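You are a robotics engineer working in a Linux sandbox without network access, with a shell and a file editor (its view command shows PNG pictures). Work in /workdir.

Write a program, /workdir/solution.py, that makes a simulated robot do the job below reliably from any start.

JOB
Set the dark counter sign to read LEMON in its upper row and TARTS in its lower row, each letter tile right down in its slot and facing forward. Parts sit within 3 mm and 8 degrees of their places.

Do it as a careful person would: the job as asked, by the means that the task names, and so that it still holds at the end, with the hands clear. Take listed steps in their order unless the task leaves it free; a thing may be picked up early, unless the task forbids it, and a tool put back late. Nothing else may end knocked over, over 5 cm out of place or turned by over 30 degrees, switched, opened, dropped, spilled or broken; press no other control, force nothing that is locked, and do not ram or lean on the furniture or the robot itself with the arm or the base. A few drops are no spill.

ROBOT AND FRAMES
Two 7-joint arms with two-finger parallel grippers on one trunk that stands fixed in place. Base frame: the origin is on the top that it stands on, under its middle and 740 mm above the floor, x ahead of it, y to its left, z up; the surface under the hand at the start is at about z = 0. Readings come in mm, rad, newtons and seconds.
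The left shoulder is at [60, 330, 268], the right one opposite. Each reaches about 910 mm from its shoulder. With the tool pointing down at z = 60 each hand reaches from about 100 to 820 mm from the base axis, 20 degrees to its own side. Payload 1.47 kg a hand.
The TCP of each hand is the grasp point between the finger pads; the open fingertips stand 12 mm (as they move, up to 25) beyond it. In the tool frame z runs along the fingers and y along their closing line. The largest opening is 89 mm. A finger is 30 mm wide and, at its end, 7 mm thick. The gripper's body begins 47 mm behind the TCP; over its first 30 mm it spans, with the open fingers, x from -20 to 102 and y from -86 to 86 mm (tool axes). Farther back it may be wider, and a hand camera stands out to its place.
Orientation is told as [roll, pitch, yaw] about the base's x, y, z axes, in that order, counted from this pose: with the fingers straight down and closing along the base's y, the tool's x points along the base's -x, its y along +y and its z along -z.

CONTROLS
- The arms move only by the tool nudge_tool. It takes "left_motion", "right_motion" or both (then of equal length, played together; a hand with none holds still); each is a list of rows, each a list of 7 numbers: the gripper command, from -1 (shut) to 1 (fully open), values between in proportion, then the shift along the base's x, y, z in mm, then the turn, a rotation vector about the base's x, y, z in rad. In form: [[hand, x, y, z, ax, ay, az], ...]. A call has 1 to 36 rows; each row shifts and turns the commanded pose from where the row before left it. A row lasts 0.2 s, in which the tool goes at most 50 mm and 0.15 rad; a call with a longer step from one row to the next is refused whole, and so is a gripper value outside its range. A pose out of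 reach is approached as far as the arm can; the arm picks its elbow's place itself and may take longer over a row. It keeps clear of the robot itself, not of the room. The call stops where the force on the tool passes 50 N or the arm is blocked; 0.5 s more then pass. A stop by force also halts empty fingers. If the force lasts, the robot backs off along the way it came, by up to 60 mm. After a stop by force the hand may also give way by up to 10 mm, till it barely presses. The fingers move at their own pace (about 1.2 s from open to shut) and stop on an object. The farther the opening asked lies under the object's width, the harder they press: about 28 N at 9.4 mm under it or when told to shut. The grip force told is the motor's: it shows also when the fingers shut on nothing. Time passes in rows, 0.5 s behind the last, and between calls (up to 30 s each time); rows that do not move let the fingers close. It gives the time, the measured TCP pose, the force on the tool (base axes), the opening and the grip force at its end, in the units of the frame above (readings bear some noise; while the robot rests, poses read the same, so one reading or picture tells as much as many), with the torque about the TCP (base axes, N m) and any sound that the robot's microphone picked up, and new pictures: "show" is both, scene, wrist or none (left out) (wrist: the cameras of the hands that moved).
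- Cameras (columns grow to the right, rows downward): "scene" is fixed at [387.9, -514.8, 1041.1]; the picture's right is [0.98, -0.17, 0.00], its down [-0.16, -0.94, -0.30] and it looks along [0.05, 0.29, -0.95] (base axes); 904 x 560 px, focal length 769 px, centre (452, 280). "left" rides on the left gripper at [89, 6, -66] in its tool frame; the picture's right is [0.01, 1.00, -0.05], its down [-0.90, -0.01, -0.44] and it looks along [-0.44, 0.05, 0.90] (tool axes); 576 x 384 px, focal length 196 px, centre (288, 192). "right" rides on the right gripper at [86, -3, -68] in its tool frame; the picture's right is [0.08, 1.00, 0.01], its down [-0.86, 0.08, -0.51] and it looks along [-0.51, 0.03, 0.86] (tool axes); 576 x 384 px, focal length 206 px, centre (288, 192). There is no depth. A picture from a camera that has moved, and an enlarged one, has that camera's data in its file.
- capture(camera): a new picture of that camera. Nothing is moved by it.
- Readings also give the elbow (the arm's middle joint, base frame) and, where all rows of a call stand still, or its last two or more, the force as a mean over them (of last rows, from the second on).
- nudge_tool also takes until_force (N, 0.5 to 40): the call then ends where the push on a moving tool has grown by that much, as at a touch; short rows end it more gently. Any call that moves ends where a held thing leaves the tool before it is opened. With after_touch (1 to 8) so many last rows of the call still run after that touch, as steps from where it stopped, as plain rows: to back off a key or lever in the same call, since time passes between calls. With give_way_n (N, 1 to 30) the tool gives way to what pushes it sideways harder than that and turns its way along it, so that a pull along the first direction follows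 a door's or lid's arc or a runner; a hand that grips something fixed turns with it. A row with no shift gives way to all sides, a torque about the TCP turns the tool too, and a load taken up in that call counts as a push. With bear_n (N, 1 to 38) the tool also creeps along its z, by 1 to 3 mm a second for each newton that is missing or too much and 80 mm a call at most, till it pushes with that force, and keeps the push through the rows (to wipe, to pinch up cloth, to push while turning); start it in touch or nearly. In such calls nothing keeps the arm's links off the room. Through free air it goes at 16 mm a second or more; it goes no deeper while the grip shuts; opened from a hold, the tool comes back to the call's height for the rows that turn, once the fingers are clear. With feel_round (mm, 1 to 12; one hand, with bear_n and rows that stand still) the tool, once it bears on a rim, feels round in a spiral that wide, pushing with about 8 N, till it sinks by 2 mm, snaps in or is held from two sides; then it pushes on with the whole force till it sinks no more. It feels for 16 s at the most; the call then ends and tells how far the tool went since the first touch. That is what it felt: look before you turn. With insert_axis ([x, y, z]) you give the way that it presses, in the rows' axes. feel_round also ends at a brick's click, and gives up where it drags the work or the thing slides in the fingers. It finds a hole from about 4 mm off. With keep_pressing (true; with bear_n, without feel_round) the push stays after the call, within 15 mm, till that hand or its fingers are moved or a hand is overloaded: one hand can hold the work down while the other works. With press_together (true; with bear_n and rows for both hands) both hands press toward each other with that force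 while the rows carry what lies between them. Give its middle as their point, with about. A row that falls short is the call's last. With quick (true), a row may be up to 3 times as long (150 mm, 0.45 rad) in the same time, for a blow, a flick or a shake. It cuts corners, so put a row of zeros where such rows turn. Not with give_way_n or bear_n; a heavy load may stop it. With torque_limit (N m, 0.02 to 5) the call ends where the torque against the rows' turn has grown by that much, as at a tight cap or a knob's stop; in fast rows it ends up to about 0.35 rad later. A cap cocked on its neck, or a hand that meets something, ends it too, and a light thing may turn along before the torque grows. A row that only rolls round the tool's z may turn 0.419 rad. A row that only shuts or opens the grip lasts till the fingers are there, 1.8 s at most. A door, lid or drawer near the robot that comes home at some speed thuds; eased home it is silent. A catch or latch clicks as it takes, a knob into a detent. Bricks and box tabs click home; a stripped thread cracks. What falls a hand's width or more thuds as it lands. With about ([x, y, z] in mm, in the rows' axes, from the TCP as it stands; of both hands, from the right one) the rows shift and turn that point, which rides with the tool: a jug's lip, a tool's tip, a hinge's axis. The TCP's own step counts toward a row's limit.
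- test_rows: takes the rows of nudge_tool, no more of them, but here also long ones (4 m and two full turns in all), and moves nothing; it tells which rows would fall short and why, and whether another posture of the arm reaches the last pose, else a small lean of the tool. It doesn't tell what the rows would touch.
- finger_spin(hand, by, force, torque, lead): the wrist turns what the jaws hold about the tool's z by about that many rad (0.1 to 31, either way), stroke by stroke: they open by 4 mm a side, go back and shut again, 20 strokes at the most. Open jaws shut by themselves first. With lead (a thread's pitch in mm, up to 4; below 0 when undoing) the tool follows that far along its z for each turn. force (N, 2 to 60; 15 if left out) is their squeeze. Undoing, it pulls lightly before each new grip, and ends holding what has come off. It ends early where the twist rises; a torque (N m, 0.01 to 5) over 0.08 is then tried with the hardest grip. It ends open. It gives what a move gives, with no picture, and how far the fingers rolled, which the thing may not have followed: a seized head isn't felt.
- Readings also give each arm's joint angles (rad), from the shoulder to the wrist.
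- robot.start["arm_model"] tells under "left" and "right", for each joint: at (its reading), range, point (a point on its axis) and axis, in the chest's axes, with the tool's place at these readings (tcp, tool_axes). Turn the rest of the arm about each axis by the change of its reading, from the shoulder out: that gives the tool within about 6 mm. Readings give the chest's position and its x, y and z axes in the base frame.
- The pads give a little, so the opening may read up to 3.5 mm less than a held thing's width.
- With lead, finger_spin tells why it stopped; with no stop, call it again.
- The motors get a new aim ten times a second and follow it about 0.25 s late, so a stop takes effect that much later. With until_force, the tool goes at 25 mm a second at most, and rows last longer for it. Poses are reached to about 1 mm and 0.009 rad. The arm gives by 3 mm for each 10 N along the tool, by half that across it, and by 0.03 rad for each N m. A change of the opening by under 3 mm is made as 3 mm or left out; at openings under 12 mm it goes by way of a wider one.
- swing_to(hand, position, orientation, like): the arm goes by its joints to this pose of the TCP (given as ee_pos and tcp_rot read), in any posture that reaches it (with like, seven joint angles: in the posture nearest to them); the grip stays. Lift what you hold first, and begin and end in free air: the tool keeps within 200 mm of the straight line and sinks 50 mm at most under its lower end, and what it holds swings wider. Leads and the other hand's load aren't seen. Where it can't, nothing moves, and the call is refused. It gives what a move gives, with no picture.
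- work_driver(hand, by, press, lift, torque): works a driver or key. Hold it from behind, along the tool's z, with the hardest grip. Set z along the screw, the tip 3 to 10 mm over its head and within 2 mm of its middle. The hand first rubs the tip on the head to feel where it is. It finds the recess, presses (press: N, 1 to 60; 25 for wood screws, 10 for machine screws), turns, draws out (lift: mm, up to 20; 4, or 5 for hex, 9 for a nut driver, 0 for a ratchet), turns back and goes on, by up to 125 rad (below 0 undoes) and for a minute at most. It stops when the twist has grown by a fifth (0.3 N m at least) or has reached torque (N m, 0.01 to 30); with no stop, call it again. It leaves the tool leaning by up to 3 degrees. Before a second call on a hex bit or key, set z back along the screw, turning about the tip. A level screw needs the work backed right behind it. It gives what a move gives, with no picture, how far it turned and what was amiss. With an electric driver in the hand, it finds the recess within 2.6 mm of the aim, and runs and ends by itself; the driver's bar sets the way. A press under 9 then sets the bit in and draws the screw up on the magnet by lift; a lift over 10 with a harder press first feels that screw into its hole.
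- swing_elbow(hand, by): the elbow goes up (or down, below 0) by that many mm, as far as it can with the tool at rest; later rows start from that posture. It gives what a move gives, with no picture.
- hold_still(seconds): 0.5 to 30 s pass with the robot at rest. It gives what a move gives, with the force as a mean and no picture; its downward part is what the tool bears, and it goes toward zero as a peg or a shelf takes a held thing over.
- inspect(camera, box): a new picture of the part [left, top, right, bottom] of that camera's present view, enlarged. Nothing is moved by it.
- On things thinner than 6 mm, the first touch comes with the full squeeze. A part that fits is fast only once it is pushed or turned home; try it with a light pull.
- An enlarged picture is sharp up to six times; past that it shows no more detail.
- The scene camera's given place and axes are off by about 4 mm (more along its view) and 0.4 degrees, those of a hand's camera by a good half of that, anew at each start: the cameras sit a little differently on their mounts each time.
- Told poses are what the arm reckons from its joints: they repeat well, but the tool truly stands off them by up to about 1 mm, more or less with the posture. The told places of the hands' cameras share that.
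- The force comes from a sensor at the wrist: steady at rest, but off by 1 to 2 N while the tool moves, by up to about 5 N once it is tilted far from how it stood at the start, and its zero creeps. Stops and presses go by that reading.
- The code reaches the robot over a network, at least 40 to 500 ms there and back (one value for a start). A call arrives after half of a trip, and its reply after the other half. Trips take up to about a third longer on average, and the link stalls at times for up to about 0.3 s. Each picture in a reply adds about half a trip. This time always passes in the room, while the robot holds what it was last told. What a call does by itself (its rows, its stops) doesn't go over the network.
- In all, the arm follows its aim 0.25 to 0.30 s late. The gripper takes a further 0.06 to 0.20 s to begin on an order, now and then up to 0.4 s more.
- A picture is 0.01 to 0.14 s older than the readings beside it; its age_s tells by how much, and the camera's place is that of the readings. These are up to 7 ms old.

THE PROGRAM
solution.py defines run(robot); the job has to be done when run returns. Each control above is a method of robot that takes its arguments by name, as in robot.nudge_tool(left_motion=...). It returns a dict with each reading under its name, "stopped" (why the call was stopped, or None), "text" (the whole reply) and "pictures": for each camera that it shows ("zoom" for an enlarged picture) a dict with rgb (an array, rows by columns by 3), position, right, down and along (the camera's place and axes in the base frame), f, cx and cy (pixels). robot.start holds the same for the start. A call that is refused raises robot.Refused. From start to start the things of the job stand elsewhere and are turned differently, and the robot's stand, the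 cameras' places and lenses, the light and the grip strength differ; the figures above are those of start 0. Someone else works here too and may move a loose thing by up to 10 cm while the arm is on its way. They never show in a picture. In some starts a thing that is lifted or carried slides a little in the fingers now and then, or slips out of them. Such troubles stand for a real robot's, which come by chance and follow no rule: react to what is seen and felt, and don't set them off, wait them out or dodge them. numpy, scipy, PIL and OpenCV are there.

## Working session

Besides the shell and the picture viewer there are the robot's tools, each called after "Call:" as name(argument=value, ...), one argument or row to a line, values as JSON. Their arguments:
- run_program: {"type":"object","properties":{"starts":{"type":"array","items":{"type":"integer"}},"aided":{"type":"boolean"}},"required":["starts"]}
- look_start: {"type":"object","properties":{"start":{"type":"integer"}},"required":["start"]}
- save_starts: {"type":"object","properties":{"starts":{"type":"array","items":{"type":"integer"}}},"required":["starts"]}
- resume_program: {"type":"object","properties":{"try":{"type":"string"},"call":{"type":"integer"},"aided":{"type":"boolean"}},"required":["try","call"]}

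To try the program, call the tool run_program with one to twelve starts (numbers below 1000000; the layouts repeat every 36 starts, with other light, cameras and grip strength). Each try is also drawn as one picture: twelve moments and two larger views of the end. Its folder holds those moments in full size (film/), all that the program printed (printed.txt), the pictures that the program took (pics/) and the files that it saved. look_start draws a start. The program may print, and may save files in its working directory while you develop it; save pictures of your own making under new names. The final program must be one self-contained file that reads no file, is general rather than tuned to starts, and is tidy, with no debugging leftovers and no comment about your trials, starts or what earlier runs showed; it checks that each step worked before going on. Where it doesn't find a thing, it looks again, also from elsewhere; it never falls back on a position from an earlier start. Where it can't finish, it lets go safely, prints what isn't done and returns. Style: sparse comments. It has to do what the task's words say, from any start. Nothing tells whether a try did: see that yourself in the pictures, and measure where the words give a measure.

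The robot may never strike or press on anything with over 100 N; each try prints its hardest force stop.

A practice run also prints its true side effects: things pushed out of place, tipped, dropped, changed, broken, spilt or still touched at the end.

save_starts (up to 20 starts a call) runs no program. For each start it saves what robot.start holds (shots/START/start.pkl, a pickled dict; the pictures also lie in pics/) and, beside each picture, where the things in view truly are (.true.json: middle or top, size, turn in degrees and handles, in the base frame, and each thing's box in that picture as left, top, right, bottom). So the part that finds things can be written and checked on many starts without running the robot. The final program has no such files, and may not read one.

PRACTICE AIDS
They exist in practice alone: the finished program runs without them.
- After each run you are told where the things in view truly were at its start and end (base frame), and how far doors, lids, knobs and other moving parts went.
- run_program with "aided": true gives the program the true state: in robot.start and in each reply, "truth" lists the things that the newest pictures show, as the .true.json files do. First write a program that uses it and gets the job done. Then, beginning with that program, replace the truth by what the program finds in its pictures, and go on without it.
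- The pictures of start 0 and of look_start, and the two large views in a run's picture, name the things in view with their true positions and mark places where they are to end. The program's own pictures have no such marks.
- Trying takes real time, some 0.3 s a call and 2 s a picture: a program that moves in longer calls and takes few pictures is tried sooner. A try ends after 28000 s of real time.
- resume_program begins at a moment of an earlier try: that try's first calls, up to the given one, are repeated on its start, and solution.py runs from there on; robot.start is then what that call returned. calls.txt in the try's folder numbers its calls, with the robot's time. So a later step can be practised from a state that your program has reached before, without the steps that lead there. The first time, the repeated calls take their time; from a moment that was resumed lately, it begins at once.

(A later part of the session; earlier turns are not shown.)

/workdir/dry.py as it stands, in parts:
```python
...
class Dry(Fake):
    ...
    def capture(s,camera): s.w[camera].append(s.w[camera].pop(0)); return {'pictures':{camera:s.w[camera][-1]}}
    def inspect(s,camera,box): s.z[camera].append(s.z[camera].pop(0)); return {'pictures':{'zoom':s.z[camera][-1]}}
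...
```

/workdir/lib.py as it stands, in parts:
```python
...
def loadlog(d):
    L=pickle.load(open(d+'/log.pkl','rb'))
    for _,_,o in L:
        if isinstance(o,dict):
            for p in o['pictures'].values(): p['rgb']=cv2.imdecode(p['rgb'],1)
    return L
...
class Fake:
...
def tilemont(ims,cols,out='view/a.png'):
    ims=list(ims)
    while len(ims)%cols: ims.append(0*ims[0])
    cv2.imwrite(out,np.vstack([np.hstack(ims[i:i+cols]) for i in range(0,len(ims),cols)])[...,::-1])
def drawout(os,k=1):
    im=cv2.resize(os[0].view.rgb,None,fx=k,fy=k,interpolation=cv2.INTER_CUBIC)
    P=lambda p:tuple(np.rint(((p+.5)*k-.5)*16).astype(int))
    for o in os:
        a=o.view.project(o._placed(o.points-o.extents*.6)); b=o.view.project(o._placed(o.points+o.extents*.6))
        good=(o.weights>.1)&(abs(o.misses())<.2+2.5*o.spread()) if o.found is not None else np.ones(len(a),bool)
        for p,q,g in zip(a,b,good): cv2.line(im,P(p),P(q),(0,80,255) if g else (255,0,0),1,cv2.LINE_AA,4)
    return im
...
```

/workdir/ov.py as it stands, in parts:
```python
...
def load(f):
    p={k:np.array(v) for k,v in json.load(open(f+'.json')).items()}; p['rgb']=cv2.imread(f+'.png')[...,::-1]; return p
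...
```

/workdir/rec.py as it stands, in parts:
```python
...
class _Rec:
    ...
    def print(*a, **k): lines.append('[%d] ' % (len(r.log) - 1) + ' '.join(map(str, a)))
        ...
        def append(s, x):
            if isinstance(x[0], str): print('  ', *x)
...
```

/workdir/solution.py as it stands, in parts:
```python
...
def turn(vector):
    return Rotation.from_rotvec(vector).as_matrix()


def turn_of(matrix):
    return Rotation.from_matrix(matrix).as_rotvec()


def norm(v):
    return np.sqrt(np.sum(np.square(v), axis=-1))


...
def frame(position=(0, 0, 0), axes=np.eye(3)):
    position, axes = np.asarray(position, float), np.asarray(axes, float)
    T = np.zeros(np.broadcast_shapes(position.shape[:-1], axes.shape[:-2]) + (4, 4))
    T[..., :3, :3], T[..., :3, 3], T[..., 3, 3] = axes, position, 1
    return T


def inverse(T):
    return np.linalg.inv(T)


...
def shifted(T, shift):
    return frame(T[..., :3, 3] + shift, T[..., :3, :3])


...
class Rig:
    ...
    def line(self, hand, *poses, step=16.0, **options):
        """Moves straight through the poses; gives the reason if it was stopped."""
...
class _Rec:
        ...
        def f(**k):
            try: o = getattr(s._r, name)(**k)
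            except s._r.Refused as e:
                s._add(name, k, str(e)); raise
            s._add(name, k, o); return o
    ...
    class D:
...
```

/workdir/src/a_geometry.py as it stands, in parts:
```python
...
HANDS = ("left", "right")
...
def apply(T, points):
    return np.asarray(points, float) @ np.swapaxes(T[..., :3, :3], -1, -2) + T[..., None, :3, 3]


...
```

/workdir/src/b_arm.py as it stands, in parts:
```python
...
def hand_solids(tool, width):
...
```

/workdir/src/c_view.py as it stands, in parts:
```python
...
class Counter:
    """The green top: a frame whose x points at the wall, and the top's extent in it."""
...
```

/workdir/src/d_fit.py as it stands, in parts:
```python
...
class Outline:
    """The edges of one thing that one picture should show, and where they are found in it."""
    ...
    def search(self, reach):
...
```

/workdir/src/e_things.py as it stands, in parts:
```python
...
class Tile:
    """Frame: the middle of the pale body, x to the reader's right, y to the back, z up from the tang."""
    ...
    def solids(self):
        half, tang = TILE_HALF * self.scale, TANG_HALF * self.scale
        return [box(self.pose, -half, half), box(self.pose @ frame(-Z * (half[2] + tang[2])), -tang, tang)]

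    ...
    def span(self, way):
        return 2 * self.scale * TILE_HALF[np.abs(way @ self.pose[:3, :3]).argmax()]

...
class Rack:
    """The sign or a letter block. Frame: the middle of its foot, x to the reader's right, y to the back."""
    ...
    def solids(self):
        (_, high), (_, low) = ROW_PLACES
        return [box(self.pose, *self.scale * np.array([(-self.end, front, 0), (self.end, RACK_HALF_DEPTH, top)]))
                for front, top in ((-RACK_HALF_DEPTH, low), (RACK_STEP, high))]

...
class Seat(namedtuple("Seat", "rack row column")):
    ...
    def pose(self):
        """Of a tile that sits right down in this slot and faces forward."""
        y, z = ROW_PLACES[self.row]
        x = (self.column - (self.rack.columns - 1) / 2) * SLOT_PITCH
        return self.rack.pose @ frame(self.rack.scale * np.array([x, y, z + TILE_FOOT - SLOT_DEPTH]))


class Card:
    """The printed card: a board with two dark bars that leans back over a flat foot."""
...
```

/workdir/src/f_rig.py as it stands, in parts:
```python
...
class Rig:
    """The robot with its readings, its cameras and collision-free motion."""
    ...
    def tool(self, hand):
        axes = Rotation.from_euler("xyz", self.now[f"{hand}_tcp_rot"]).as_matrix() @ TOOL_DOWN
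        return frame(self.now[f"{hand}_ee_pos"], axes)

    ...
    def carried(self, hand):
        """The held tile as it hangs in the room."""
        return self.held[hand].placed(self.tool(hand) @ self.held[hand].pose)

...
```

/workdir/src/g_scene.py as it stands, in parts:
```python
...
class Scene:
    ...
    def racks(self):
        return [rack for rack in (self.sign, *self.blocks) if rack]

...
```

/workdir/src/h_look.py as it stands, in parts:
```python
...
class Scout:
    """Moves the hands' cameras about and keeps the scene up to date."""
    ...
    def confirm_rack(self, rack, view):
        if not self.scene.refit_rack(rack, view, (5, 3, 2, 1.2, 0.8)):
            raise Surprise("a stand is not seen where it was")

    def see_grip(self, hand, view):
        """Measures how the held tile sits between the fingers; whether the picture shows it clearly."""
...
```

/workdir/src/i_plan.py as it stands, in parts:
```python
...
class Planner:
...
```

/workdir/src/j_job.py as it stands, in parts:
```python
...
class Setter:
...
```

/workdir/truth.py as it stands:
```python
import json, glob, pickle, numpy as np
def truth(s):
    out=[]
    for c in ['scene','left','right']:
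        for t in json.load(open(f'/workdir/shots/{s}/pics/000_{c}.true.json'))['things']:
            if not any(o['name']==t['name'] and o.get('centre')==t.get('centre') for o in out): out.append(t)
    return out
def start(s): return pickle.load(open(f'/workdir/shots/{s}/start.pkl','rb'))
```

```bash
cd /workdir && cat >> lib.py <<'E'
_logs={}
def at(d,i,L=None):
    """scene, rig and the view of call i, as the program had them then"""
    if d not in _logs: _logs.clear(); _logs[d]=loadlog(d),pickle.load(open(d+'/states.pkl','rb'))
    L,SS=_logs[d]; S=SS[min(k for k in SS if k>=i)]; i=min(i,len(L)-1)
    st=Setter.__new__(Setter); sc=st.scene=Scene(); sc.counter=Counter.__new__(Counter); vars(sc.counter).update(S['counter'])
    rig=st.rig=Rig(Fake(L[0][2]),sc); sc.level,sc.scale,sc.measured,sc.clutter=S['level'],S['scale'],True,S['clutter']
    st.scout=Scout.__new__(Scout); vars(st.scout).update(rig=rig,scene=sc,known=[],alarms=[]); st.planner=Planner(rig,sc)
    for h in HANDS: rig.cameras[h].error=S['errors'][h]; rig.held[h]=None if S['held'][h] is None else Tile(S['held'][h],sc.scale)
    for h,g in S['grey'].items(): rig.cameras[h].to_grey=g
    if S['racks']:
        sc.sign,*sc.blocks=[Rack(sc.scale,4 if k else 5) for k in range(len(S['racks']))]
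        for r,p in zip(sc.racks(),S['racks']): r.pose=p
    if S['card']: sc.card=Card(); sc.card.pose,sc.card.scale=S['card']
    for P,l,seat in S['tiles']:
        t=Tile(P,sc.scale,seat and Seat(sc.racks()[seat[0]],*seat[1:])); t.letter=l; sc.tiles.append(t)
    def now(j): return next(o for n,k,o in L[j::-1] if isinstance(o,dict) and 'left_ee_pos' in o)
    def view(j):
        n,k,o=L[j]; rig.now=now(j); v=rig.view(k['camera'],[*o['pictures'].values()][0]); v.truth=o.get('truth'); v.i=j; rig.now=now(i); return v
    for h in HANDS:
        js=[j for j in range(i+1) if L[j][0]=='capture' and L[j][1]['camera']==h]
        if js: view(js[-1])
    rig.now=now(i); st.view=view; st.L=L
    return st,sc,rig,(view(i) if L[i][0] in('capture','inspect') else None)
E
cat > t_a.py <<'E'
exec(open('lib.py').read())
d='runs/009_start29'; ims=[]
for i in (127,131,185,322):
    st,sc,rig,v=at(d,i); L=st.L
    st.scout.see_grip('right',v); st.scout.confirm_rack(sc.sign,v); t=rig.carried('right')
    print(apply(t.pose,[-6*sc.scale*Z]),np.degrees(np.arctan2(t.pose[1,0],t.pose[0,0])),np.degrees(np.arccos(t.pose[2,2])),[(u['name'],u['centre'],u['yaw'],u['tilt']) for u in v.truth])
    os=[Outline(v,t,hand_solids(v.tool,t.span(v.tool[:3,1])),behind_robot=False),Outline(v,sc.sign,sc.solids(sc.sign))]
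    for o in os:o.search(.8)
    ims.append(drawout(os))
tilemont(ims,2)
print(L[129][1]); print(L[129][2]['text']); print(L[242][2]['text'][:300])
E
python3 t_a.py
```

```text
[[447.08  68.74  45.47]] -30.555640718109178 3.20695979588785 [('counter sign', [423.0, 110.0, 18.0], -31.0, 0), ('letter t tile', [446.0, 69.0, 44.0], -31.0, 3), ('letter a tile', [785.0, 180.0, 59.0], -15.0, 0), ('letter r tile', [268.0, -74.0, 59.0], 3.0, 0), ('letter t tile', [195.0, 135.0, 19.0], -131.0, 0), ('letter s tile', [279.0, 164.0, 19.0], -36.0, 0), ('letter l tile', [757.0, 240.0, 30.0], -15.0, 0), ('letter e tile', [798.0, 229.0, 30.0], 165.0, 0), ('letter m tile', [702.0, 202.0, 59.0], 165.0, 0), ('letter o tile', [181.0, -78.0, 59.0], 3.0, 0), ('letter n tile', [591.0, 166.0, 19.0], 161.0, 0), ('letter h tile', [660.0, 213.0, 59.0], 165.0, 0), ('letter p tile', [225.0, -76.0, 59.0], -177.0, 0), ('letter block', [202.0, -50.0, 18.0], -177.0, 0), ('sign card', [413.0, -246.0, 81.0], -161.0, 0), ('letter c tile', [743.0, 191.0, 59.0], 165.0, 0)]
[[447.17  67.81  50.63]] -30.933553162465298 0.24097375030809667 [('counter sign', [423.0, 110.0, 18.0], -31.0, 0), ('letter t tile', [447.0, 69.0, 49.0], -32.0, 0), ('letter a tile', [785.0, 180.0, 59.0], -15.0, 0), ('letter r tile', [268.0, -74.0, 59.0], 3.0, 0), ('letter t tile', [195.0, 135.0, 19.0], -131.0, 0), ('letter s tile', [279.0, 164.0, 19.0], -36.0, 0), ('letter l tile', [757.0, 240.0, 30.0], -15.0, 0), ('letter e tile', [798.0, 229.0, 30.0], 165.0, 0), ('letter m tile', [702.0, 202.0, 59.0], 165.0, 0), ('letter o tile', [181.0, -78.0, 59.0], 3.0, 0), ('letter n tile', [591.0, 166.0, 19.0], 161.0, 0), ('letter p tile', [225.0, -76.0, 59.0], -177.0, 0), ('letter h tile', [660.0, 213.0, 59.0], 165.0, 0), ('letter block', [202.0,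 -50.0, 18.0], -177.0, 0), ('sign card', [413.0, -246.0, 81.0], -161.0, 0), ('letter c tile', [743.0, 191.0, 59.0], 165.0, 0)]
[[336.8  134.88  50.07]] -31.398864485033087 0.08888482420650393 [('counter sign', [423.0, 110.0, 18.0], -31.0, 0), ('letter t tile', [336.0, 136.0, 49.0], -33.0, 1), ('letter a tile', [785.0, 180.0, 59.0], -15.0, 0), ('letter r tile', [268.0, -74.0, 59.0], 3.0, 0), ('letter t tile', [195.0, 135.0, 19.0], -131.0, 0), ('letter s tile', [279.0, 164.0, 19.0], -36.0, 0), ('letter l tile', [757.0, 240.0, 30.0], -15.0, 0), ('letter e tile', [798.0, 229.0, 30.0], 165.0, 0), ('letter m tile', [702.0, 202.0, 59.0], 165.0, 0), ('letter o tile', [181.0, -78.0, 59.0], 3.0, 0), ('letter n tile', [591.0, 166.0, 19.0], 161.0, 0), ('letter p tile', [225.0, -76.0, 59.0], -177.0, 0), ('letter block', [202.0, -50.0, 18.0], -177.0, 0), ('letter u tile', [138.0, -80.0, 59.0], -177.0, 0), ('letter h tile', [660.0, 213.0, 59.0], 165.0, 0), ('sign card', [413.0, -246.0, 81.0], -161.0, 0)]
[[337.5  133.53  48.49]] -31.318702355356383 0.8026509639963983 [('counter sign', [423.0, 110.0, 18.0], -31.0, 0), ('letter t tile', [338.0, 136.0, 44.0], -31.0, 2), ('letter a tile', [785.0, 180.0, 59.0], -15.0, 0), ('letter r tile', [268.0, -74.0, 59.0], 3.0, 0), ('letter t tile', [195.0, 135.0, 19.0], -131.0, 0), ('letter s tile', [279.0, 164.0, 19.0], -36.0, 0), ('letter l tile', [757.0, 240.0, 30.0], -15.0, 0), ('letter e tile', [798.0, 229.0, 30.0], 165.0, 0), ('letter m tile', [702.0, 202.0, 59.0], 165.0, 0), ('letter o tile', [181.0, -78.0, 59.0], 3.0, 0), ('letter n tile', [591.0, 166.0, 19.0], 161.0, 0), ('letter p tile', [225.0, -76.0, 59.0], -177.0, 0), ('letter block', [202.0, -50.0, 18.0], -177.0, 0), ('letter u tile', [138.0, -80.0, 59.0], -177.0, 0), ('letter h tile', [660.0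, 213.0, 59.0], 165.0, 0), ('sign card', [413.0, -246.0, 81.0], -161.0, 0)]
{'right_motion': [[-1.0, 0.0, 0.0, -2.25, 0.0, 0.0, 0.0], [-1.0, 0.0, 0.0, -2.25, 0.0, 0.0, 0.0], [-1.0, 0.0, 0.0, -2.25, 0.0, 0.0, 0.0], [-1.0, 0.0, 0.0, -2.25, 0.0, 0.0, 0.0], [-1.0, 0.0, 0.0, -2.25, 0.0, 0.0, 0.0], [-1.0, 0.0, 0.0, -2.25, 0.0, 0.0, 0.0], [-1.0, 0.0, 0.0, -2.25, 0.0, 0.0, 0.0], [-1.0, 0.0, 0.0, -2.25, 0.0, 0.0, 0.0]], 'until_force': 6.0}
time_s: 223.3
left_ee_pos: [-164.8, 249.3, 406.1]
left_tcp_rot: [-0.002, 0.0, 0.441]
left_contact_force: [0.0, 0.0, -0.2]
left_torque: [0.0, -0.01, 0.0]
left_width: 23.6
left_grasp_force: 0.0
left_joint angles: [2.7, -0.752, 0.052, 2.15, 0.035, 1.744, 0.045]
left_elbow: [205.1, 402.0, 518.0]
right_ee_pos: [438.6, 73.9, 73.5]
right_tcp_rot: [0.002, 0.321, 2.594]
right_contact_force: [-1.0, -0.1, 0.0]
right_torque: [-0.04, -0.21, 0.02]
right_width: 13.3
right_grasp_force: 23.8
right_joint angles: [0.927, 0.463, -0.012, 1.913, -0.45, 0.784, 1.787]
right_elbow: [166.9, -188.0, 506.9]
right joints allow a turn about the tool's z of: [2.094, -5.236]
chest position: [0.0, -0.2, 268.0]
chest axes: [[1.0, 0.0, 0.0], [0.0, 1.0, 0.0], [0.0, 0.0, 1.0]]
stopped in row 5 (right hand): the force on the tool changed by as much as was asked; the commanded pose now lies on the row's line, as far along as the tool got
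time_s: 416.0
left_ee_pos: [-40.1, 112.2, 406.2]
left_tcp_rot: [-0.002, -0.002, -0.417]
left_contact_force: [-0.1, -0.2, 0.1]
left_torque: [0.02, -0.02, -0.01]
left_width: 23.6
left_grasp_force: 0.0
left_joint angles: [1.986, -0.749, 0.009, 2.15, 0.005, 1.74, -1.566]
left_elbow: [123.9, 477.9, 518.0
```

View /workdir/view/a.png

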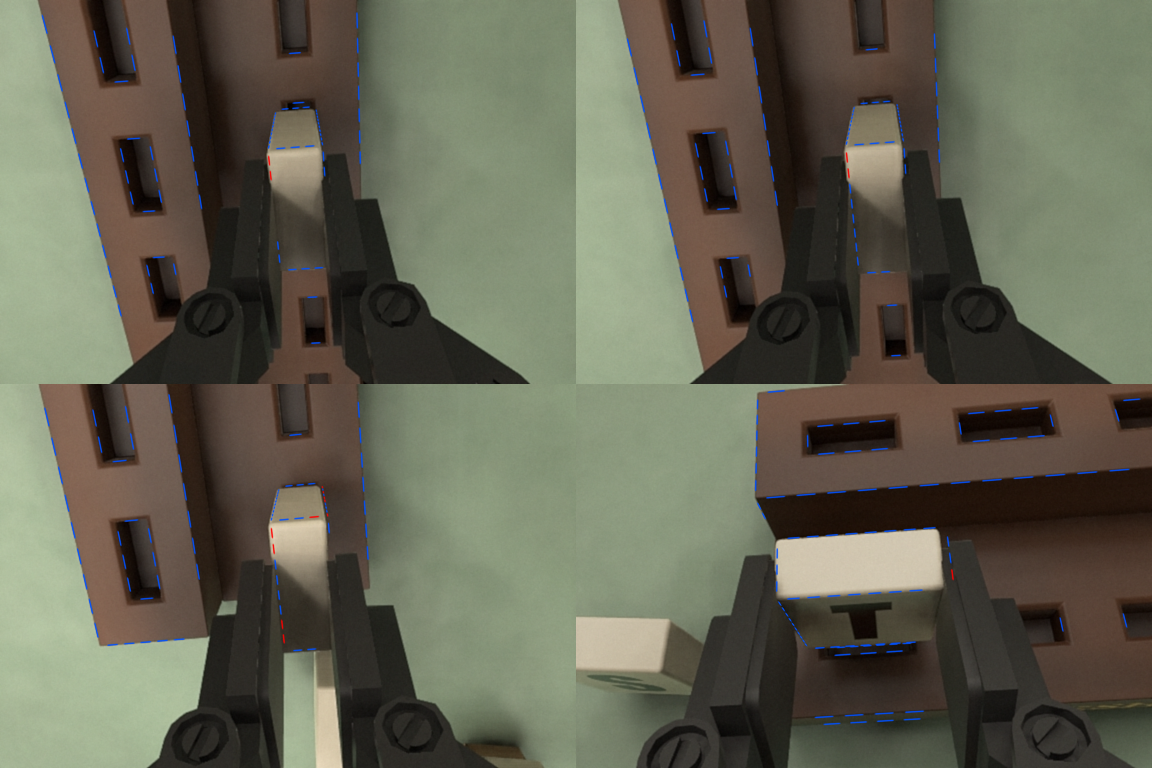

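```bash
cd /workdir && cat > exp/push.py <<'E'
def run(robot):
    scene=Scene(); rig=Rig.__new__(Rig); rig.robot=robot; rig.now=robot.start; h='right'
    rig.aim={h:rig.tool(h)}; rig.grip={h:0}; top=rig.aim[h]; ax=turn(np.radians(-31)*Z)
    for dx,dy in ((0,0),(1,0),(-1,0),(0.5,0.5),(0.5,-0.5)):
        T=shifted(top,ax@(dx,dy,0)); rig.line(h,T); out=[]
        for d in (3,5,6,7,8,9,10,12,14,15,16,17):
            rig.line(h,shifted(T,-d*Z),step=2.5); f=np.array(rig.now[h+'_contact_force'])@ax
            out.append('%d:%.1f(%.0f,%.0f,%.0f)'%(d,(top-rig.tool(h))[2,3],*f))
            if norm(f)>30: break
        t=robot.capture(camera=h)['truth']
        print(dx,dy,*out,[(u['centre'],u['tilt']) for u in t[:2]]); rig.line(h,T,step=4)
E
cat src/*.py exp/push.py > solution.py
cat > t_a.py <<'E'
exec(open('lib.py').read())
d='runs/009_start29'; ims=[]
for i in (115,117,122,124,125,127,131,185,322):
    st,sc,rig,v=at(d,i); D=inverse(rig.tool('right'))@v.tool; print(i,D[:3,3],turn_of(D[:3,:3])*1e3,[k for k in st.L[i][2]] if i==115 else '')
E
python3 t_a.py
```

```text
115 [-0.03 -0.53 -0.5 ] [ 1.58 -2.25  1.81] ['stopped', 'text', '2.49 times; it has an f, cx and cy of its own', 'truth', 'pictures']
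117 [-0.12 -0.26 -0.42] [ 1.43 -2.24  1.31] 
122 [ 0.16 -0.3  -0.04] [ 2.84 -1.26 -0.25] 
124 [-0.11 -0.2  -0.52] [ 2.89 -2.37 -0.24] 
125 [-0.13 -0.28 -0.62] [ 3.01 -2.26 -0.31] 
127 [-0.14 -0.32 -0.43] [ 2.2  -2.3   0.86] 
131 [-0.23 -0.39 -0.32] [ 2.53 -1.68  0.38] 
185 [-0.25 -0.49 -0.36] [ 2.24 -0.5   0.65] 
322 [ 0.17 -0.42 -0.18] [-0.19 -0.21 -0.02] 
```

Call:
resume_program(
  try="009_start29",
  call=132,
  aided=true,
)

```text
start 29: the program ran to its end; ended at 289 s after 75 calls; force stops 0; side effects: sg t1 is still touched; picture: runs/010_start29/film.png
truly, at the start (base frame, mm): counter sign middle [423.0, 110.0, 18.0], turned -31.0 degrees; letter t tile middle [53.0, 74.0, 19.0], turned -47.0 degrees; letter a tile middle [785.0, 180.0, 59.0], turned -15.0 degrees; letter r tile middle [268.0, -74.0, 59.0], turned 3.0 degrees; letter t tile middle [195.0, 135.0, 19.0], turned -131.0 degrees; letter s tile middle [279.0, 164.0, 19.0], turned -36.0 degrees; letter l tile middle [757.0, 240.0, 30.0], turned -15.0 degrees; letter e tile middle [798.0, 229.0, 30.0], turned 165.0 degrees; letter m tile middle [702.0, 202.0, 59.0], turned 165.0 degrees; letter o tile middle [181.0, -78.0, 59.0], turned 3.0 degrees; letter n tile middle [591.0, 166.0, 19.0], turned 161.0 degrees; letter h tile middle [660.0, 213.0, 59.0], turned 165.0 degrees; sign card middle [413.0, -246.0, 81.0], turned -161.0 degrees; letter p tile middle [225.0, -76.0, 59.0], turned -177.0 degrees; letter c tile middle [743.0, 191.0, 59.0], turned 165.0 degrees; letter block middle [730.0, 223.0, 18.0], turned 165.0 degrees
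truly, at the end (base frame, mm): counter sign middle [419.0, 109.0, 18.0], turned -30.0 degrees; letter t tile middle [446.0, 68.0, 54.0], turned -31.0 degrees; letter a tile middle [785.0, 180.0, 59.0], turned -15.0 degrees; letter r tile middle [268.0, -74.0, 59.0], turned 3.0 degrees; letter t tile middle [195.0, 135.0, 19.0], turned -131.0 degrees; letter s tile middle [279.0, 164.0, 19.0], turned -36.0 degrees; letter l tile middle [757.0, 240.0, 30.0], turned -15.0 degrees; letter e tile middle [798.0, 229.0, 30.0], turned 165.0 degrees; letter m tile middle [702.0, 202.0, 59.0], turned 165.0 degrees; letter o tile middle [181.0, -78.0, 59.0], turned 3.0 degrees; letter n tile middle [591.0, 166.0, 19.0], turned 161.0 degrees; letter p tile middle [225.0, -76.0, 59.0], turned -177.0 degrees; letter h tile middle [660.0, 213.0, 59.0], turned 165.0 degrees; letter block middle [202.0, -50.0, 18.0], turned -177.0 degrees; sign card middle [413.0, -246.0, 81.0], turned -161.0 degrees; letter c tile middle [743.0, 191.0, 59.0], turned 165.0 degrees
0 0 3:1.8(-1,-0,-0) 5:4.1(-1,-0,-0) 6:5.3(-1,-1,-0) 7:6.5(-1,-0,-0) 8:7.6(-1,-0,-0) 9:8.5(-1,-1,0) 10:8.9(-0,-1,1) 12:9.0(0,-2,4) 14:8.9(0,-4,8) 15:8.9(0,-5,10) 16:10.2(1,-7,19) 17:21.4(3,-2,11) [([422.0, 110.0, 18.0], 0), ([447.0, 68.0, 30.0], 0)]
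1 0 3:2.9(-1,-1,-6) 5:5.0(-1,-1,-6) 6:6.1(-1,-1,-6) 7:7.0(-0,-0,-6) 8:7.9(-1,-0,-6) 9:9.1(-1,-0,-6) 10:9.7(-1,-1,-5) 12:11.3(0,-1,-4) 14:13.2(-1,-1,-4) 15:14.4(-1,-1,-5) 16:15.0(-1,-1,-5) 17:17.0(-1,-1,-5) [([422.0, 110.0, 19.0], 2), ([447.0, 67.0, 35.0], 0)]
-1 0 3:0.8(-0,-1,-6) 5:3.0(-0,-1,-6) 6:3.6(-1,-0,-6) 7:3.8(-1,-1,-4) 8:5.6(-1,-2,-4) 9:6.1(-0,-1,-4) 10:7.7(-1,-2,-4) 12:9.3(-0,-1,-4) 14:11.4(-1,-1,-4) 15:11.9(-1,-1,-5) 16:13.4(-1,-1,-5) 17:13.9(-1,-1,-5) [([419.0, 111.0, 19.0], 2), ([445.0, 68.0, 37.0], 0)]
0.5 0.5 3:0.4(-1,-2,-4) 5:1.8(-0,-2,-4) 6:3.9(-1,-2,-4) 7:4.1(-1,-2,-4) 8:5.4(-1,-1,-4) 9:6.9(-0,-1,-4) 10:7.6(-1,-2,-5) 12:9.3(-1,-1,-5) 14:11.9(-0,-1,-5) 15:12.7(-1,-2,-4) 16:13.7(-1,-1,-5) 17:13.9(-1,-1,-4) [([421.0, 110.0, 18.0], 0), ([447.0, 68.0, 38.0], 0)]
0.5 -0.5 3:1.8(-1,-1,-0) 5:2.4(-1,-0,-1) 6:3.6(-1,-1,-1) 7:4.9(-1,-0,-1) 8:6.1(-1,-0,-0) 9:7.0(-1,-0,-0) 10:8.4(-1,-0,-0) 12:10.3(-1,-1,-0) 14:11.7(-1,-0,-1) 15:12.5(-1,-0,-0) 16:12.8(-1,-0,1) 17:13.6(-1,-1,3) [([421.0, 110.0, 18.0], 0), ([446.0, 68.0, 38.0], 1)]
```

```bash
cd /workdir && cat > exp/push.py <<'E'
def run(robot):
    scene=Scene(); rig=Rig.__new__(Rig); rig.robot=robot; rig.now=robot.start; h='right'
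    rig.aim={h:rig.tool(h)}; rig.grip={h:0}; top=rig.aim[h]; ax=turn(np.radians(-31)*Z)
    if top[0,3]<200:
        out=[]
        for d in (1,2,4,6,8,10,12,14,16,14,12,11,10,9,8,6,4,2,0,-1,-2,-3):
            rig.line(h,shifted(top,d*Z),step=2.5); f=np.array(rig.now[h+'_contact_force'])
            out.append('%d:%.1f,%.1f,%.1f(%.1f,%.1f,%.1f)'%(d,*(rig.tool(h)-top)[:3,3],*f))
        print(*out); return
    for dx,dy in ((0,0),(0,-.5),(0,-1),(0,-1.5),(0,-2),(0,.5),(0,1),(.5,-.7),(1,-.7),(1.5,-.7),(-.5,-.7),(-1,-.7),(-1.5,-.7)):
        T=shifted(top,ax@(dx,dy,0)); rig.line(h,shifted(T,5*Z)); out=[]
        for d in (6,11,13):
            rig.line(h,shifted(T,-d*Z),step=2.5); f=np.array(rig.now[h+'_contact_force'])@ax
            out.append('%d:%.1f,%.1f,%.1f(%.1f,%.1f,%.1f)'%(d,*(rig.tool(h)-top)[:3,3]@ax,*f))
        rig.line(h,shifted(T,5*Z),step=4);print(dx,dy,*out,rig.now[h+'_contact_force'][2])
E
cat src/*.py exp/push.py > solution.py
```

```text
(no output)
```

Call:
resume_program(
  try="009_start29",
  call=132,
)

```text
start 29: the program ran to its end; ended at 303 s after 65 calls; force stops 0; side effects: sg t1 is still touched; picture: runs/011_start29/film.png
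truly, at the start (base frame, mm): counter sign middle [423.0, 110.0, 18.0], turned -31.0 degrees; letter t tile middle [53.0, 74.0, 19.0], turned -47.0 degrees; letter a tile middle [785.0, 180.0, 59.0], turned -15.0 degrees; letter r tile middle [268.0, -74.0, 59.0], turned 3.0 degrees; letter t tile middle [195.0, 135.0, 19.0], turned -131.0 degrees; letter s tile middle [279.0, 164.0, 19.0], turned -36.0 degrees; letter l tile middle [757.0, 240.0, 30.0], turned -15.0 degrees; letter e tile middle [798.0, 229.0, 30.0], turned 165.0 degrees; letter m tile middle [702.0, 202.0, 59.0], turned 165.0 degrees; letter o tile middle [181.0, -78.0, 59.0], turned 3.0 degrees; letter n tile middle [591.0, 166.0, 19.0], turned 161.0 degrees; letter h tile middle [660.0, 213.0, 59.0], turned 165.0 degrees; sign card middle [413.0, -246.0, 81.0], turned -161.0 degrees; letter p tile middle [225.0, -76.0, 59.0], turned -177.0 degrees; letter c tile middle [743.0, 191.0, 59.0], turned 165.0 degrees; letter block middle [730.0, 223.0, 18.0], turned 165.0 degrees
truly, at the end (base frame, mm): counter sign middle [420.0, 109.0, 18.0], turned -33.0 degrees; letter t tile middle [444.0, 69.0, 53.0], turned -32.0 degrees; letter a tile middle [785.0, 180.0, 59.0], turned -15.0 degrees; letter r tile middle [268.0, -74.0, 59.0], turned 3.0 degrees; letter t tile middle [195.0, 135.0, 19.0], turned -131.0 degrees; letter s tile middle [279.0, 164.0, 19.0], turned -36.0 degrees; letter l tile middle [757.0, 240.0, 30.0], turned -15.0 degrees; letter e tile middle [798.0, 229.0, 30.0], turned 165.0 degrees; letter m tile middle [702.0, 202.0, 59.0], turned 165.0 degrees; letter o tile middle [181.0, -78.0, 59.0], turned 3.0 degrees; letter n tile middle [591.0, 166.0, 19.0], turned 161.0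 degrees; letter p tile middle [225.0, -76.0, 59.0], turned -177.0 degrees; letter h tile middle [660.0, 213.0, 59.0], turned 165.0 degrees; letter block middle [202.0, -50.0, 18.0], turned -177.0 degrees; sign card middle [413.0, -246.0, 81.0], turned -161.0 degrees; letter c tile middle [743.0, 191.0, 59.0], turned 165.0 degrees
0 0 6:0.2,0.5,-5.1(-1.3,-0.5,-0.3) 11:0.4,0.8,-8.6(-1.0,-2.1,3.4) 13:0.5,1.0,-8.7(-1.7,-4.4,7.8) -0.3
0 -0.5 6:0.1,0.5,-5.2(-1.2,-0.6,-0.2) 11:0.4,0.5,-8.7(0.1,-0.7,1.8) 13:0.4,0.6,-8.9(0.7,-2.4,5.8) -0.4
0 -1 6:-0.5,-0.4,-5.2(-1.2,-0.5,-0.4) 11:0.8,0.1,-9.2(0.1,-0.7,2.3) 13:0.7,-0.2,-9.5(0.3,-1.2,4.9) -0.4
0 -1.5 6:-0.3,-0.7,-5.3(-1.4,-0.5,-0.5) 11:-0.3,-0.8,-8.9(-1.5,-2.6,3.7) 13:-0.3,-0.7,-9.0(-1.8,-4.4,7.5) -0.5
0 -2 6:-0.4,-1.1,-5.5(-1.2,-0.5,-0.5) 11:-0.5,-1.3,-9.6(-1.4,-2.0,2.4) 13:-0.6,-1.2,-9.6(-1.9,-3.4,5.5) -0.5
0 0.5 6:-0.3,1.0,-6.4(-1.3,-0.7,-0.4) 11:-0.3,1.9,-6.6(-1.9,-3.6,7.1) 13:-0.4,2.0,-6.6(-1.7,-4.1,10.0) -0.4
0 1 6:-0.5,1.4,-5.6(-1.3,-0.5,-0.4) 11:-0.6,2.0,-6.9(-1.6,-2.8,5.2) 13:-0.6,2.0,-6.9(-1.7,-3.4,8.1) -0.5
0.5 -0.7 6:0.1,-0.3,-5.4(-1.3,-0.5,-0.5) 11:0.1,-0.3,-7.3(-1.8,-3.6,5.6) 13:0.2,-0.3,-7.5(-2.1,-5.3,8.9) -0.6
1 -0.7 6:0.2,0.0,-5.3(-1.3,-0.6,-0.3) 11:0.1,-0.0,-7.4(-1.9,-4.5,7.1) 13:0.2,-0.1,-7.6(-2.0,-5.5,9.1) -0.4
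1.5 -0.7 6:0.9,0.1,-5.2(-1.2,-0.5,-0.7) 11:1.1,0.1,-7.0(-1.5,-2.6,6.4) 13:1.1,0.2,-7.0(-1.8,-4.2,10.0) -0.5
-0.5 -0.7 6:-0.1,-0.2,-5.6(-1.3,-0.7,-0.6) 11:-0.4,-0.1,-7.3(-1.8,-4.4,7.0) 13:-0.3,-0.2,-7.5(-1.9,-5.4,9.0) -0.5
-1 -0.7 6:-1.3,0.0,-5.7(-1.2,-0.6,-0.5) 11:-0.9,0.0,-7.4(-2.6,-4.7,7.2) 13:-1.0,-0.0,-7.6(-2.0,-5.5,9.4) -0.5
-1.5 -0.7 6:-1.3,-0.5,-5.8(-1.1,-0.5,-0.4) 11:-1.1,-0.3,-7.7(-1.7,-3.5,5.5) 13:-1.1,-0.3,-7.8(-1.9,-5.4,9.2) -0.5
```

Call:
resume_program(
  try="009_start0",
  call=105,
)

```text
start 0: the program ran to its end; ended at 212 s after 22 calls; force stops 0; side effects: sg e0 is still touched; picture: runs/012_start0/film.png
truly, at the start (base frame, mm): counter sign middle [434.0, -139.0, 25.0], turned 134.0 degrees; letter t tile middle [629.0, -504.0, 26.0], turned 93.0 degrees; letter a tile middle [643.0, -225.0, 66.0], turned 129.0 degrees; letter r tile middle [170.0, -108.0, 66.0], turned 104.0 degrees; letter t tile middle [536.0, -409.0, 26.0], turned -122.0 degrees; letter s tile middle [442.0, -366.0, 26.0], turned -29.0 degrees; letter l tile middle [148.0, -24.0, 66.0], turned 105.0 degrees; letter e tile middle [99.0, -37.0, 38.0], turned 105.0 degrees; letter m tile middle [696.0, -294.0, 66.0], turned 129.0 degrees; letter o tile middle [110.0, -79.0, 38.0], turned 104.0 degrees; letter n tile middle [290.0, -158.0, 26.0], turned -60.0 degrees; sign card middle [666.0, -77.0, 94.0], turned -48.0 degrees; letter c tile middle [159.0, -66.0, 66.0], turned -75.0 degrees; letter h tile middle [181.0, -150.0, 66.0], turned -75.0 degrees; letter p tile middle [669.0, -259.0, 66.0], turned -52.0 degrees; letter block middle [138.0, -94.0, 25.0], turned -75.0 degrees
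truly, at the end (base frame, mm): counter sign middle [434.0, -139.0, 25.0], turned 134.0 degrees; letter t tile middle [629.0, -504.0, 26.0], turned 93.0 degrees; letter a tile middle [643.0, -225.0, 66.0], turned 129.0 degrees; letter r tile middle [170.0, -108.0, 66.0], turned 104.0 degrees; letter t tile middle [536.0, -409.0, 26.0], turned -122.0 degrees; letter s tile middle [442.0, -366.0, 26.0], turned -29.0 degrees; letter l tile middle [148.0, -24.0, 66.0], turned 105.0 degrees; letter e tile middle [100.0, -37.0, 38.0], turned 105.0 degrees; letter m tile middle [696.0, -294.0, 66.0], turned 129.0 degrees; letter o tile middle [110.0, -79.0, 38.0], turned 104.0 degrees; letter n tile middle [290.0, -158.0, 26.0], turned -60.0 degrees; letter c tile middle [159.0, -66.0, 66.0], turned -75.0 degrees; letter block middle [138.0, -94.0, 25.0], turned -75.0 degrees; letter h tile middle [181.0, -150.0, 66.0], turned -75.0 degrees
1:0.2,-0.2,0.8(-0.2,-0.1,-0.5) 2:0.2,-0.1,1.8(-0.2,0.0,-0.4) 4:0.1,-0.4,3.8(-0.1,0.1,-0.4) 6:0.0,-0.3,5.5(0.1,0.2,-0.2) 8:0.2,-0.4,7.7(-0.2,0.0,-0.8) 10:0.5,-0.3,9.7(-0.1,0.2,-0.6) 12:0.1,-0.3,11.6(-0.1,0.3,-0.1) 14:0.5,0.0,13.5(-0.1,0.2,-0.5) 16:0.2,-0.3,15.6(0.1,0.2,-0.3) 14:0.3,-0.3,13.5(-0.1,0.0,-0.3) 12:0.1,-0.2,12.3(-0.1,0.0,-0.2) 11:-0.2,-0.4,11.0(-0.1,0.4,-0.4) 10:0.2,-0.3,10.1(-0.3,0.4,-0.5) 9:0.2,-0.3,8.9(-0.3,0.6,-0.1) 8:0.1,-0.4,7.8(-0.1,0.2,-0.3) 6:0.1,-0.3,5.8(-0.3,0.0,0.2) 4:0.5,-0.3,3.6(-0.1,0.3,0.2) 2:0.4,-0.3,1.6(0.0,-0.1,-0.1) 0:0.5,-0.4,0.2(0.0,0.2,0.0) -1:0.6,-0.4,-0.1(-0.1,-1.1,2.8) -2:0.7,-0.2,-0.1(-0.3,-3.4,8.2) -3:0.7,0.1,-0.1(-0.8,-5.0,12.9)
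```

```bash
cd /workdir && cat > exp/push.py <<'E'
def run(robot):
    scene=Scene(); rig=Rig.__new__(Rig); rig.robot=robot; rig.now=robot.start; h='right'
    rig.aim={h:rig.tool(h)}; rig.grip={h:0}; top=rig.aim[h]; ax=turn(np.radians(-31)*Z)
    def about(T,c,v): return frame(c,turn(v))@frame(-np.array(c))@T
    if top[0,3]<200:
        ax=turn(np.radians(105)*Z); top=shifted(top,3*Z); c=(100,-37.5,18)
        for k,rng in ((0,(.4,.8,1.2,1.6,0,-.4,-.8,-1.2,-1.6,0)),(1,(.4,.8,1.2,0,-.4,-.8,-1.2,0)),(2,(.5,1,1.5,2,3,4,0,-.5,-1,-1.5,-2,-3,-4,0))):
            out=[]
            for d in rng:
                rig.line(h,shifted(top,d*ax[:,k]) if k<2 else about(top,c,np.radians(d)*Z),step=2.5); f=np.array(rig.now[h+'_contact_force'])@ax
                D=rig.tool(h)@inverse(top)
                out.append('%.1f:%.1f(%.1f)'%(d,(apply(D,[c])[0]-c)@ax[:,k],f[k]) if k<2 else '%.1f:%.1f(%.2f)'%(d,57.3*turn_of(D[:3,:3])[2],rig.now[h+'_torque'][2]))
            print(*out)
        return
    c=(447,68,20)
    for yaw in (0,1,2,3,-1,-2,-3):
        T=about(shifted(top,ax@(0,-1,0)),c,np.radians(yaw)*Z); rig.line(h,shifted(T,5*Z)); out=[]
        for d in (6,10,11,12):
            rig.line(h,shifted(T,-d*Z),step=2.5); f=np.array(rig.now[h+'_contact_force'])@ax
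            out.append('%d:%.1f,%.1f,%.1f(%.1f,%.1f,%.1f|%.2f)'%(d,*(rig.tool(h)-T)[:3,3]@ax,*f,rig.now[h+'_torque'][2]))
        t=robot.inspect(camera=h,box=[240,170,336,234])['truth']
        rig.line(h,shifted(T,5*Z),step=4);print(yaw,*out,[(u['centre'],u['yaw'],u['tilt']) for u in t[:2]])
E
cat src/*.py exp/push.py > solution.py
```

```text
(no output)
```

Call:
resume_program(
  try="009_start29",
  call=132,
  aided=true,
)

```text
start 29: the program ran to its end; ended at 273 s after 49 calls; force stops 0; side effects: sg t1 is still touched; picture: runs/013_start29/film.png
truly, at the start (base frame, mm): counter sign middle [423.0, 110.0, 18.0], turned -31.0 degrees; letter t tile middle [53.0, 74.0, 19.0], turned -47.0 degrees; letter a tile middle [785.0, 180.0, 59.0], turned -15.0 degrees; letter r tile middle [268.0, -74.0, 59.0], turned 3.0 degrees; letter t tile middle [195.0, 135.0, 19.0], turned -131.0 degrees; letter s tile middle [279.0, 164.0, 19.0], turned -36.0 degrees; letter l tile middle [757.0, 240.0, 30.0], turned -15.0 degrees; letter e tile middle [798.0, 229.0, 30.0], turned 165.0 degrees; letter m tile middle [702.0, 202.0, 59.0], turned 165.0 degrees; letter o tile middle [181.0, -78.0, 59.0], turned 3.0 degrees; letter n tile middle [591.0, 166.0, 19.0], turned 161.0 degrees; letter h tile middle [660.0, 213.0, 59.0], turned 165.0 degrees; sign card middle [413.0, -246.0, 81.0], turned -161.0 degrees; letter p tile middle [225.0, -76.0, 59.0], turned -177.0 degrees; letter c tile middle [743.0, 191.0, 59.0], turned 165.0 degrees; letter block middle [730.0, 223.0, 18.0], turned 165.0 degrees
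truly, at the end (base frame, mm): counter sign middle [421.0, 110.0, 18.0], turned -32.0 degrees; letter t tile middle [445.0, 68.0, 54.0], turned -35.0 degrees; letter a tile middle [785.0, 180.0, 59.0], turned -15.0 degrees; letter r tile middle [268.0, -74.0, 59.0], turned 3.0 degrees; letter t tile middle [195.0, 135.0, 19.0], turned -131.0 degrees; letter s tile middle [279.0, 164.0, 19.0], turned -36.0 degrees; letter l tile middle [757.0, 240.0, 30.0], turned -15.0 degrees; letter e tile middle [798.0, 229.0, 30.0], turned 165.0 degrees; letter m tile middle [702.0, 202.0, 59.0], turned 165.0 degrees; letter o tile middle [181.0, -78.0, 59.0], turned 3.0 degrees; letter n tile middle [591.0, 166.0, 19.0], turned 161.0 degrees; letter p tile middle [225.0, -76.0, 59.0], turned -177.0 degrees; letter h tile middle [660.0, 213.0, 59.0], turned 165.0 degrees; letter block middle [202.0, -50.0, 18.0], turned -177.0 degrees; sign card middle [413.0, -246.0, 81.0], turned -161.0 degrees; letter c tile middle [743.0, 191.0, 59.0], turned 165.0 degrees
0 6:-0.0,0.6,-5.1(-1.3,-0.5,-0.4|0.02) 10:0.3,0.9,-8.5(-0.5,-0.9,0.4|0.03) 11:0.6,1.1,-8.8(-0.1,-0.6,1.6|0.04) 12:0.8,1.0,-9.2(0.8,-0.3,3.5|0.05) [([423.0, 110.0, 18.0], -31.0, 0), ([446.0, 68.0, 39.0], -32.0, 2)]
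1 6:-0.5,0.7,-5.3(-1.2,-0.5,-0.2|0.03) 10:-0.5,0.8,-7.8(-1.4,-2.1,3.0|0.02) 11:-0.5,0.8,-7.8(-1.5,-2.5,3.8|0.03) 12:-0.5,0.8,-7.9(-1.6,-3.7,5.6|0.03) [([421.0, 110.0, 18.0], -32.0, 0), ([445.0, 68.0, 40.0], -31.0, 1)]
2 6:-0.4,0.6,-5.3(-1.2,-0.5,-0.4|0.02) 10:-0.5,0.6,-8.5(-1.4,-1.2,1.1|0.00) 11:-0.5,0.7,-8.5(-2.5,-2.7,4.0|-0.02) 12:-0.7,0.6,-8.6(-1.7,-3.5,5.6|-0.03) [([421.0, 110.0, 18.0], -32.0, 0), ([445.0, 68.0, 40.0], -30.0, 2)]
3 6:0.3,0.6,-5.6(-1.3,-0.4,-0.3|0.02) 10:-0.0,0.7,-8.1(-1.4,-1.3,1.8|-0.01) 11:-0.2,0.7,-8.2(-1.7,-2.3,3.9|-0.02) 12:-0.2,0.6,-8.3(-1.7,-3.2,5.6|-0.04) [([421.0, 110.0, 18.0], -32.0, 0), ([445.0, 68.0, 40.0], -29.0, 2)]
-1 6:0.5,0.5,-5.3(-1.4,-0.6,-0.6|0.03) 10:0.1,0.6,-7.7(-1.3,-1.4,2.3|0.03) 11:0.1,0.6,-7.8(-1.5,-2.3,4.0|0.02) 12:0.1,0.6,-7.9(-1.6,-3.4,6.1|0.03) [([421.0, 110.0, 18.0], -32.0, 0), ([446.0, 68.0, 40.0], -33.0, 1)]
-2 6:-0.1,0.5,-5.5(-1.3,-0.6,-0.5|0.03) 10:-0.1,0.3,-8.1(-1.4,-2.0,2.4|0.04) 11:-0.1,0.3,-8.1(-1.4,-2.6,4.1|0.03) 12:-0.1,0.3,-8.2(-1.6,-3.7,6.1|0.04) [([421.0, 110.0, 18.0], -32.0, 0), ([445.0, 68.0, 40.0], -34.0, 1)]
-3 6:-0.6,0.5,-5.2(-1.4,-0.5,-0.4|0.03) 10:-0.6,0.5,-7.5(-1.5,-2.5,4.0|0.03) 11:-0.5,0.4,-7.6(-1.7,-3.6,6.0|0.03) 12:-0.5,0.4,-7.7(-1.6,-3.7,5.8|0.04) [([421.0, 110.0, 18.0], -32.0, 0), ([445.0, 68.0, 40.0], -35.0, 1)]
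```

Call:
resume_program(
  try="009_start0",
  call=105,
)

```text
start 0: the program ran to its end; ended at 223 s after 32 calls; force stops 0; side effects: sg e0 is still touched; picture: runs/014_start0/film.png
truly, at the start (base frame, mm): counter sign middle [434.0, -139.0, 25.0], turned 134.0 degrees; letter t tile middle [629.0, -504.0, 26.0], turned 93.0 degrees; letter a tile middle [643.0, -225.0, 66.0], turned 129.0 degrees; letter r tile middle [170.0, -108.0, 66.0], turned 104.0 degrees; letter t tile middle [536.0, -409.0, 26.0], turned -122.0 degrees; letter s tile middle [442.0, -366.0, 26.0], turned -29.0 degrees; letter l tile middle [148.0, -24.0, 66.0], turned 105.0 degrees; letter e tile middle [99.0, -37.0, 38.0], turned 105.0 degrees; letter m tile middle [696.0, -294.0, 66.0], turned 129.0 degrees; letter o tile middle [110.0, -79.0, 38.0], turned 104.0 degrees; letter n tile middle [290.0, -158.0, 26.0], turned -60.0 degrees; sign card middle [666.0, -77.0, 94.0], turned -48.0 degrees; letter c tile middle [159.0, -66.0, 66.0], turned -75.0 degrees; letter h tile middle [181.0, -150.0, 66.0], turned -75.0 degrees; letter p tile middle [669.0, -259.0, 66.0], turned -52.0 degrees; letter block middle [138.0, -94.0, 25.0], turned -75.0 degrees
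truly, at the end (base frame, mm): counter sign middle [434.0, -139.0, 25.0], turned 134.0 degrees; letter t tile middle [629.0, -504.0, 26.0], turned 93.0 degrees; letter a tile middle [643.0, -225.0, 66.0], turned 129.0 degrees; letter r tile middle [170.0, -109.0, 66.0], turned 103.0 degrees; letter t tile middle [536.0, -409.0, 26.0], turned -122.0 degrees; letter s tile middle [442.0, -366.0, 26.0], turned -29.0 degrees; letter l tile middle [150.0, -25.0, 66.0], turned 103.0 degrees; letter e tile middle [100.0, -37.0, 40.0], turned 104.0 degrees; letter m tile middle [696.0, -294.0, 66.0], turned 129.0 degrees; letter o tile middle [110.0, -79.0, 38.0], turned 103.0 degrees; letter n tile middle [290.0, -158.0, 26.0], turned -60.0 degrees; letter c tile middle [160.0, -67.0, 66.0], turned -77.0 degrees; letter block middle [138.0, -95.0, 25.0], turned -77.0 degrees; letter h tile middle [180.0, -151.0, 66.0], turned -77.0 degrees
0.4:-0.2(0.0) 0.8:-0.1(0.2) 1.2:0.5(-0.4) 1.6:0.5(-0.7) 0.0:0.1(0.5) -0.4:-0.3(0.2) -0.8:-0.3(0.4) -1.2:-0.7(2.3) -1.6:-0.7(2.7) 0.0:-0.8(0.4)
0.4:0.3(0.1) 0.8:0.3(0.1) 1.2:0.5(-1.4) 0.0:0.2(0.1) -0.4:-0.1(-0.2) -0.8:-0.7(0.8) -1.2:-0.6(0.9) 0.0:-0.6(0.8)
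0.5:0.5(-0.01) 1.0:1.1(0.00) 1.5:1.4(-0.01) 2.0:1.5(-0.01) 3.0:2.3(-0.21) 4.0:3.6(-0.17) 0.0:-0.2(0.00) -0.5:-0.7(0.02) -1.0:-1.0(0.13) -1.5:-1.1(0.20) -2.0:-1.7(0.22) -3.0:-3.0(0.18) -4.0:-3.6(0.21) 0.0:-0.3(0.00)
```

```bash
cd /workdir && ls runs/013_start29/pics | head -30; cat > t_a.py <<'E'
exec(open('lib.py').read())
fs=sorted(glob.glob('runs/013_start29/pics/*zoom*.png'))[:2]
tilemont([cv2.imread(f)[...,::-1] for f in fs],2)
L=pickle.load(open('runs/009_start29/log.pkl','rb'))
for i in range(119,143):
    n,k,o=L[i]
    if 'right_ee_pos' in o: print(i,n,o['right_ee_pos'],o['right_tcp_rot'],o['right_contact_force'],o['right_width'])
    else: print(i,[(u['centre'],u['yaw'],u['tilt'],u['foot_top_z']) for u in o['truth'][:2]])
E
python3 t_a.py
```

```text
165_zoom.json
165_zoom.png
173_zoom.json
173_zoom.png
180_zoom.json
180_zoom.png
188_zoom.json
188_zoom.png
195_zoom.json
195_zoom.png
203_zoom.json
203_zoom.png
210_zoom.json
210_zoom.png
119 nudge_tool [48.4, 80.5, 48.7] [0.003, 0.264, 2.32] [-1.0, 0.4, -0.1] 13.3
120 nudge_tool [48.6, 80.3, 195.4] [0.003, 0.264, 2.318] [-1.2, 0.3, -0.5] 13.3
121 swing_to [440.6, 71.5, 196.6] [0.002, 0.263, 2.6] [-1.2, 0.1, -0.5] 13.3
122 [([423.0, 110.0, 18.0], -31.0, 0, [-8.0, 43.0]), ([447.0, 67.0, 162.0], -31.0, 3, [134.0, 189.0])]
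123 swing_to [439.3, 72.5, 192.1] [0.002, 0.255, 2.6] [-1.1, 0.1, -0.3] 13.3
124 [([423.0, 110.0, 18.0], -31.0, 0, [-8.0, 43.0]), ([446.0, 69.0, 157.0], -31.0, 3, [130.0, 184.0])]
125 [([423.0, 110.0, 18.0], -31.0, 0, [-8.0, 43.0]), ([446.0, 69.0, 157.0], -31.0, 3, [130.0, 185.0])]
126 nudge_tool [439.4, 73.3, 78.5] [-0.007, 0.264, 2.599] [-1.2, 0.1, -0.5] 13.3
127 [([423.0, 110.0, 18.0], -31.0, 0, [-8.0, 43.0]), ([446.0, 69.0, 44.0], -31.0, 3, [16.0, 71.0])]
128 nudge_tool [438.1, 73.8, 78.7] [0.0, 0.321, 2.594] [-1.5, -0.3, -0.3] 13.3
129 nudge_tool [438.6, 73.9, 73.5] [0.002, 0.321, 2.594] [-1.0, -0.1, 0.0] 13.3
130 nudge_tool [438.2, 73.7, 83.1] [0.002, 0.32, 2.594] [-1.4, 0.2, -0.4] 13.3
131 [([423.0, 110.0, 18.0], -31.0, 0, [-8.0, 43.0]), ([447.0, 69.0, 49.0], -32.0, 0, [22.0, 75.0])]
132 nudge_tool [438.3, 73.7, 79.0] [0.002, 0.32, 2.594] [-1.3, 0.0, -0.2] 13.3
133 nudge_tool [438.6, 74.0, 73.4] [0.002, 0.32, 2.594] [-1.3, -0.4, -0.1] 13.3
134 nudge_tool [438.2, 73.5, 83.4] [-0.007, 0.321, 2.583] [-1.3, 0.1, -0.5] 13.3
135 [([423.0, 110.0, 18.0], -31.0, 0, [-8.0, 43.0]), ([447.0, 69.0, 49.0], -32.0, 1, [22.0, 75.0])]
136 nudge_tool [440.2, 72.7, 78.8] [-0.007, 0.321, 2.581] [-1.4, 0.0, -0.3] 13.3
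137 nudge_tool [440.1, 72.5, 73.6] [-0.005, 0.319, 2.583] [-1.8, -0.1, 0.0] 13.3
138 nudge_tool [439.3, 72.8, 82.4] [-0.007, 0.321, 2.583] [-1.3, 0.0, -0.5] 13.3
139 [([423.0, 110.0, 18.0], -31.0, 0, [-8.0, 43.0]), ([448.0, 68.0, 48.0], -32.0, 1, [22.0, 75.0])]
140 nudge_tool [436.8, 75.0, 79.4] [-0.007, 0.321, 2.583] [-1.3, 0.2, -0.3] 13.3
141 nudge_tool [437.2, 75.3, 75.6] [-0.007, 0.321, 2.583] [-1.4, 0.4, 0.2] 13.3
142 nudge_tool [436.9, 74.0, 82.8] [0.0, 0.321, 2.576] [-1.2, 0.1, -0.5] 13.3
```

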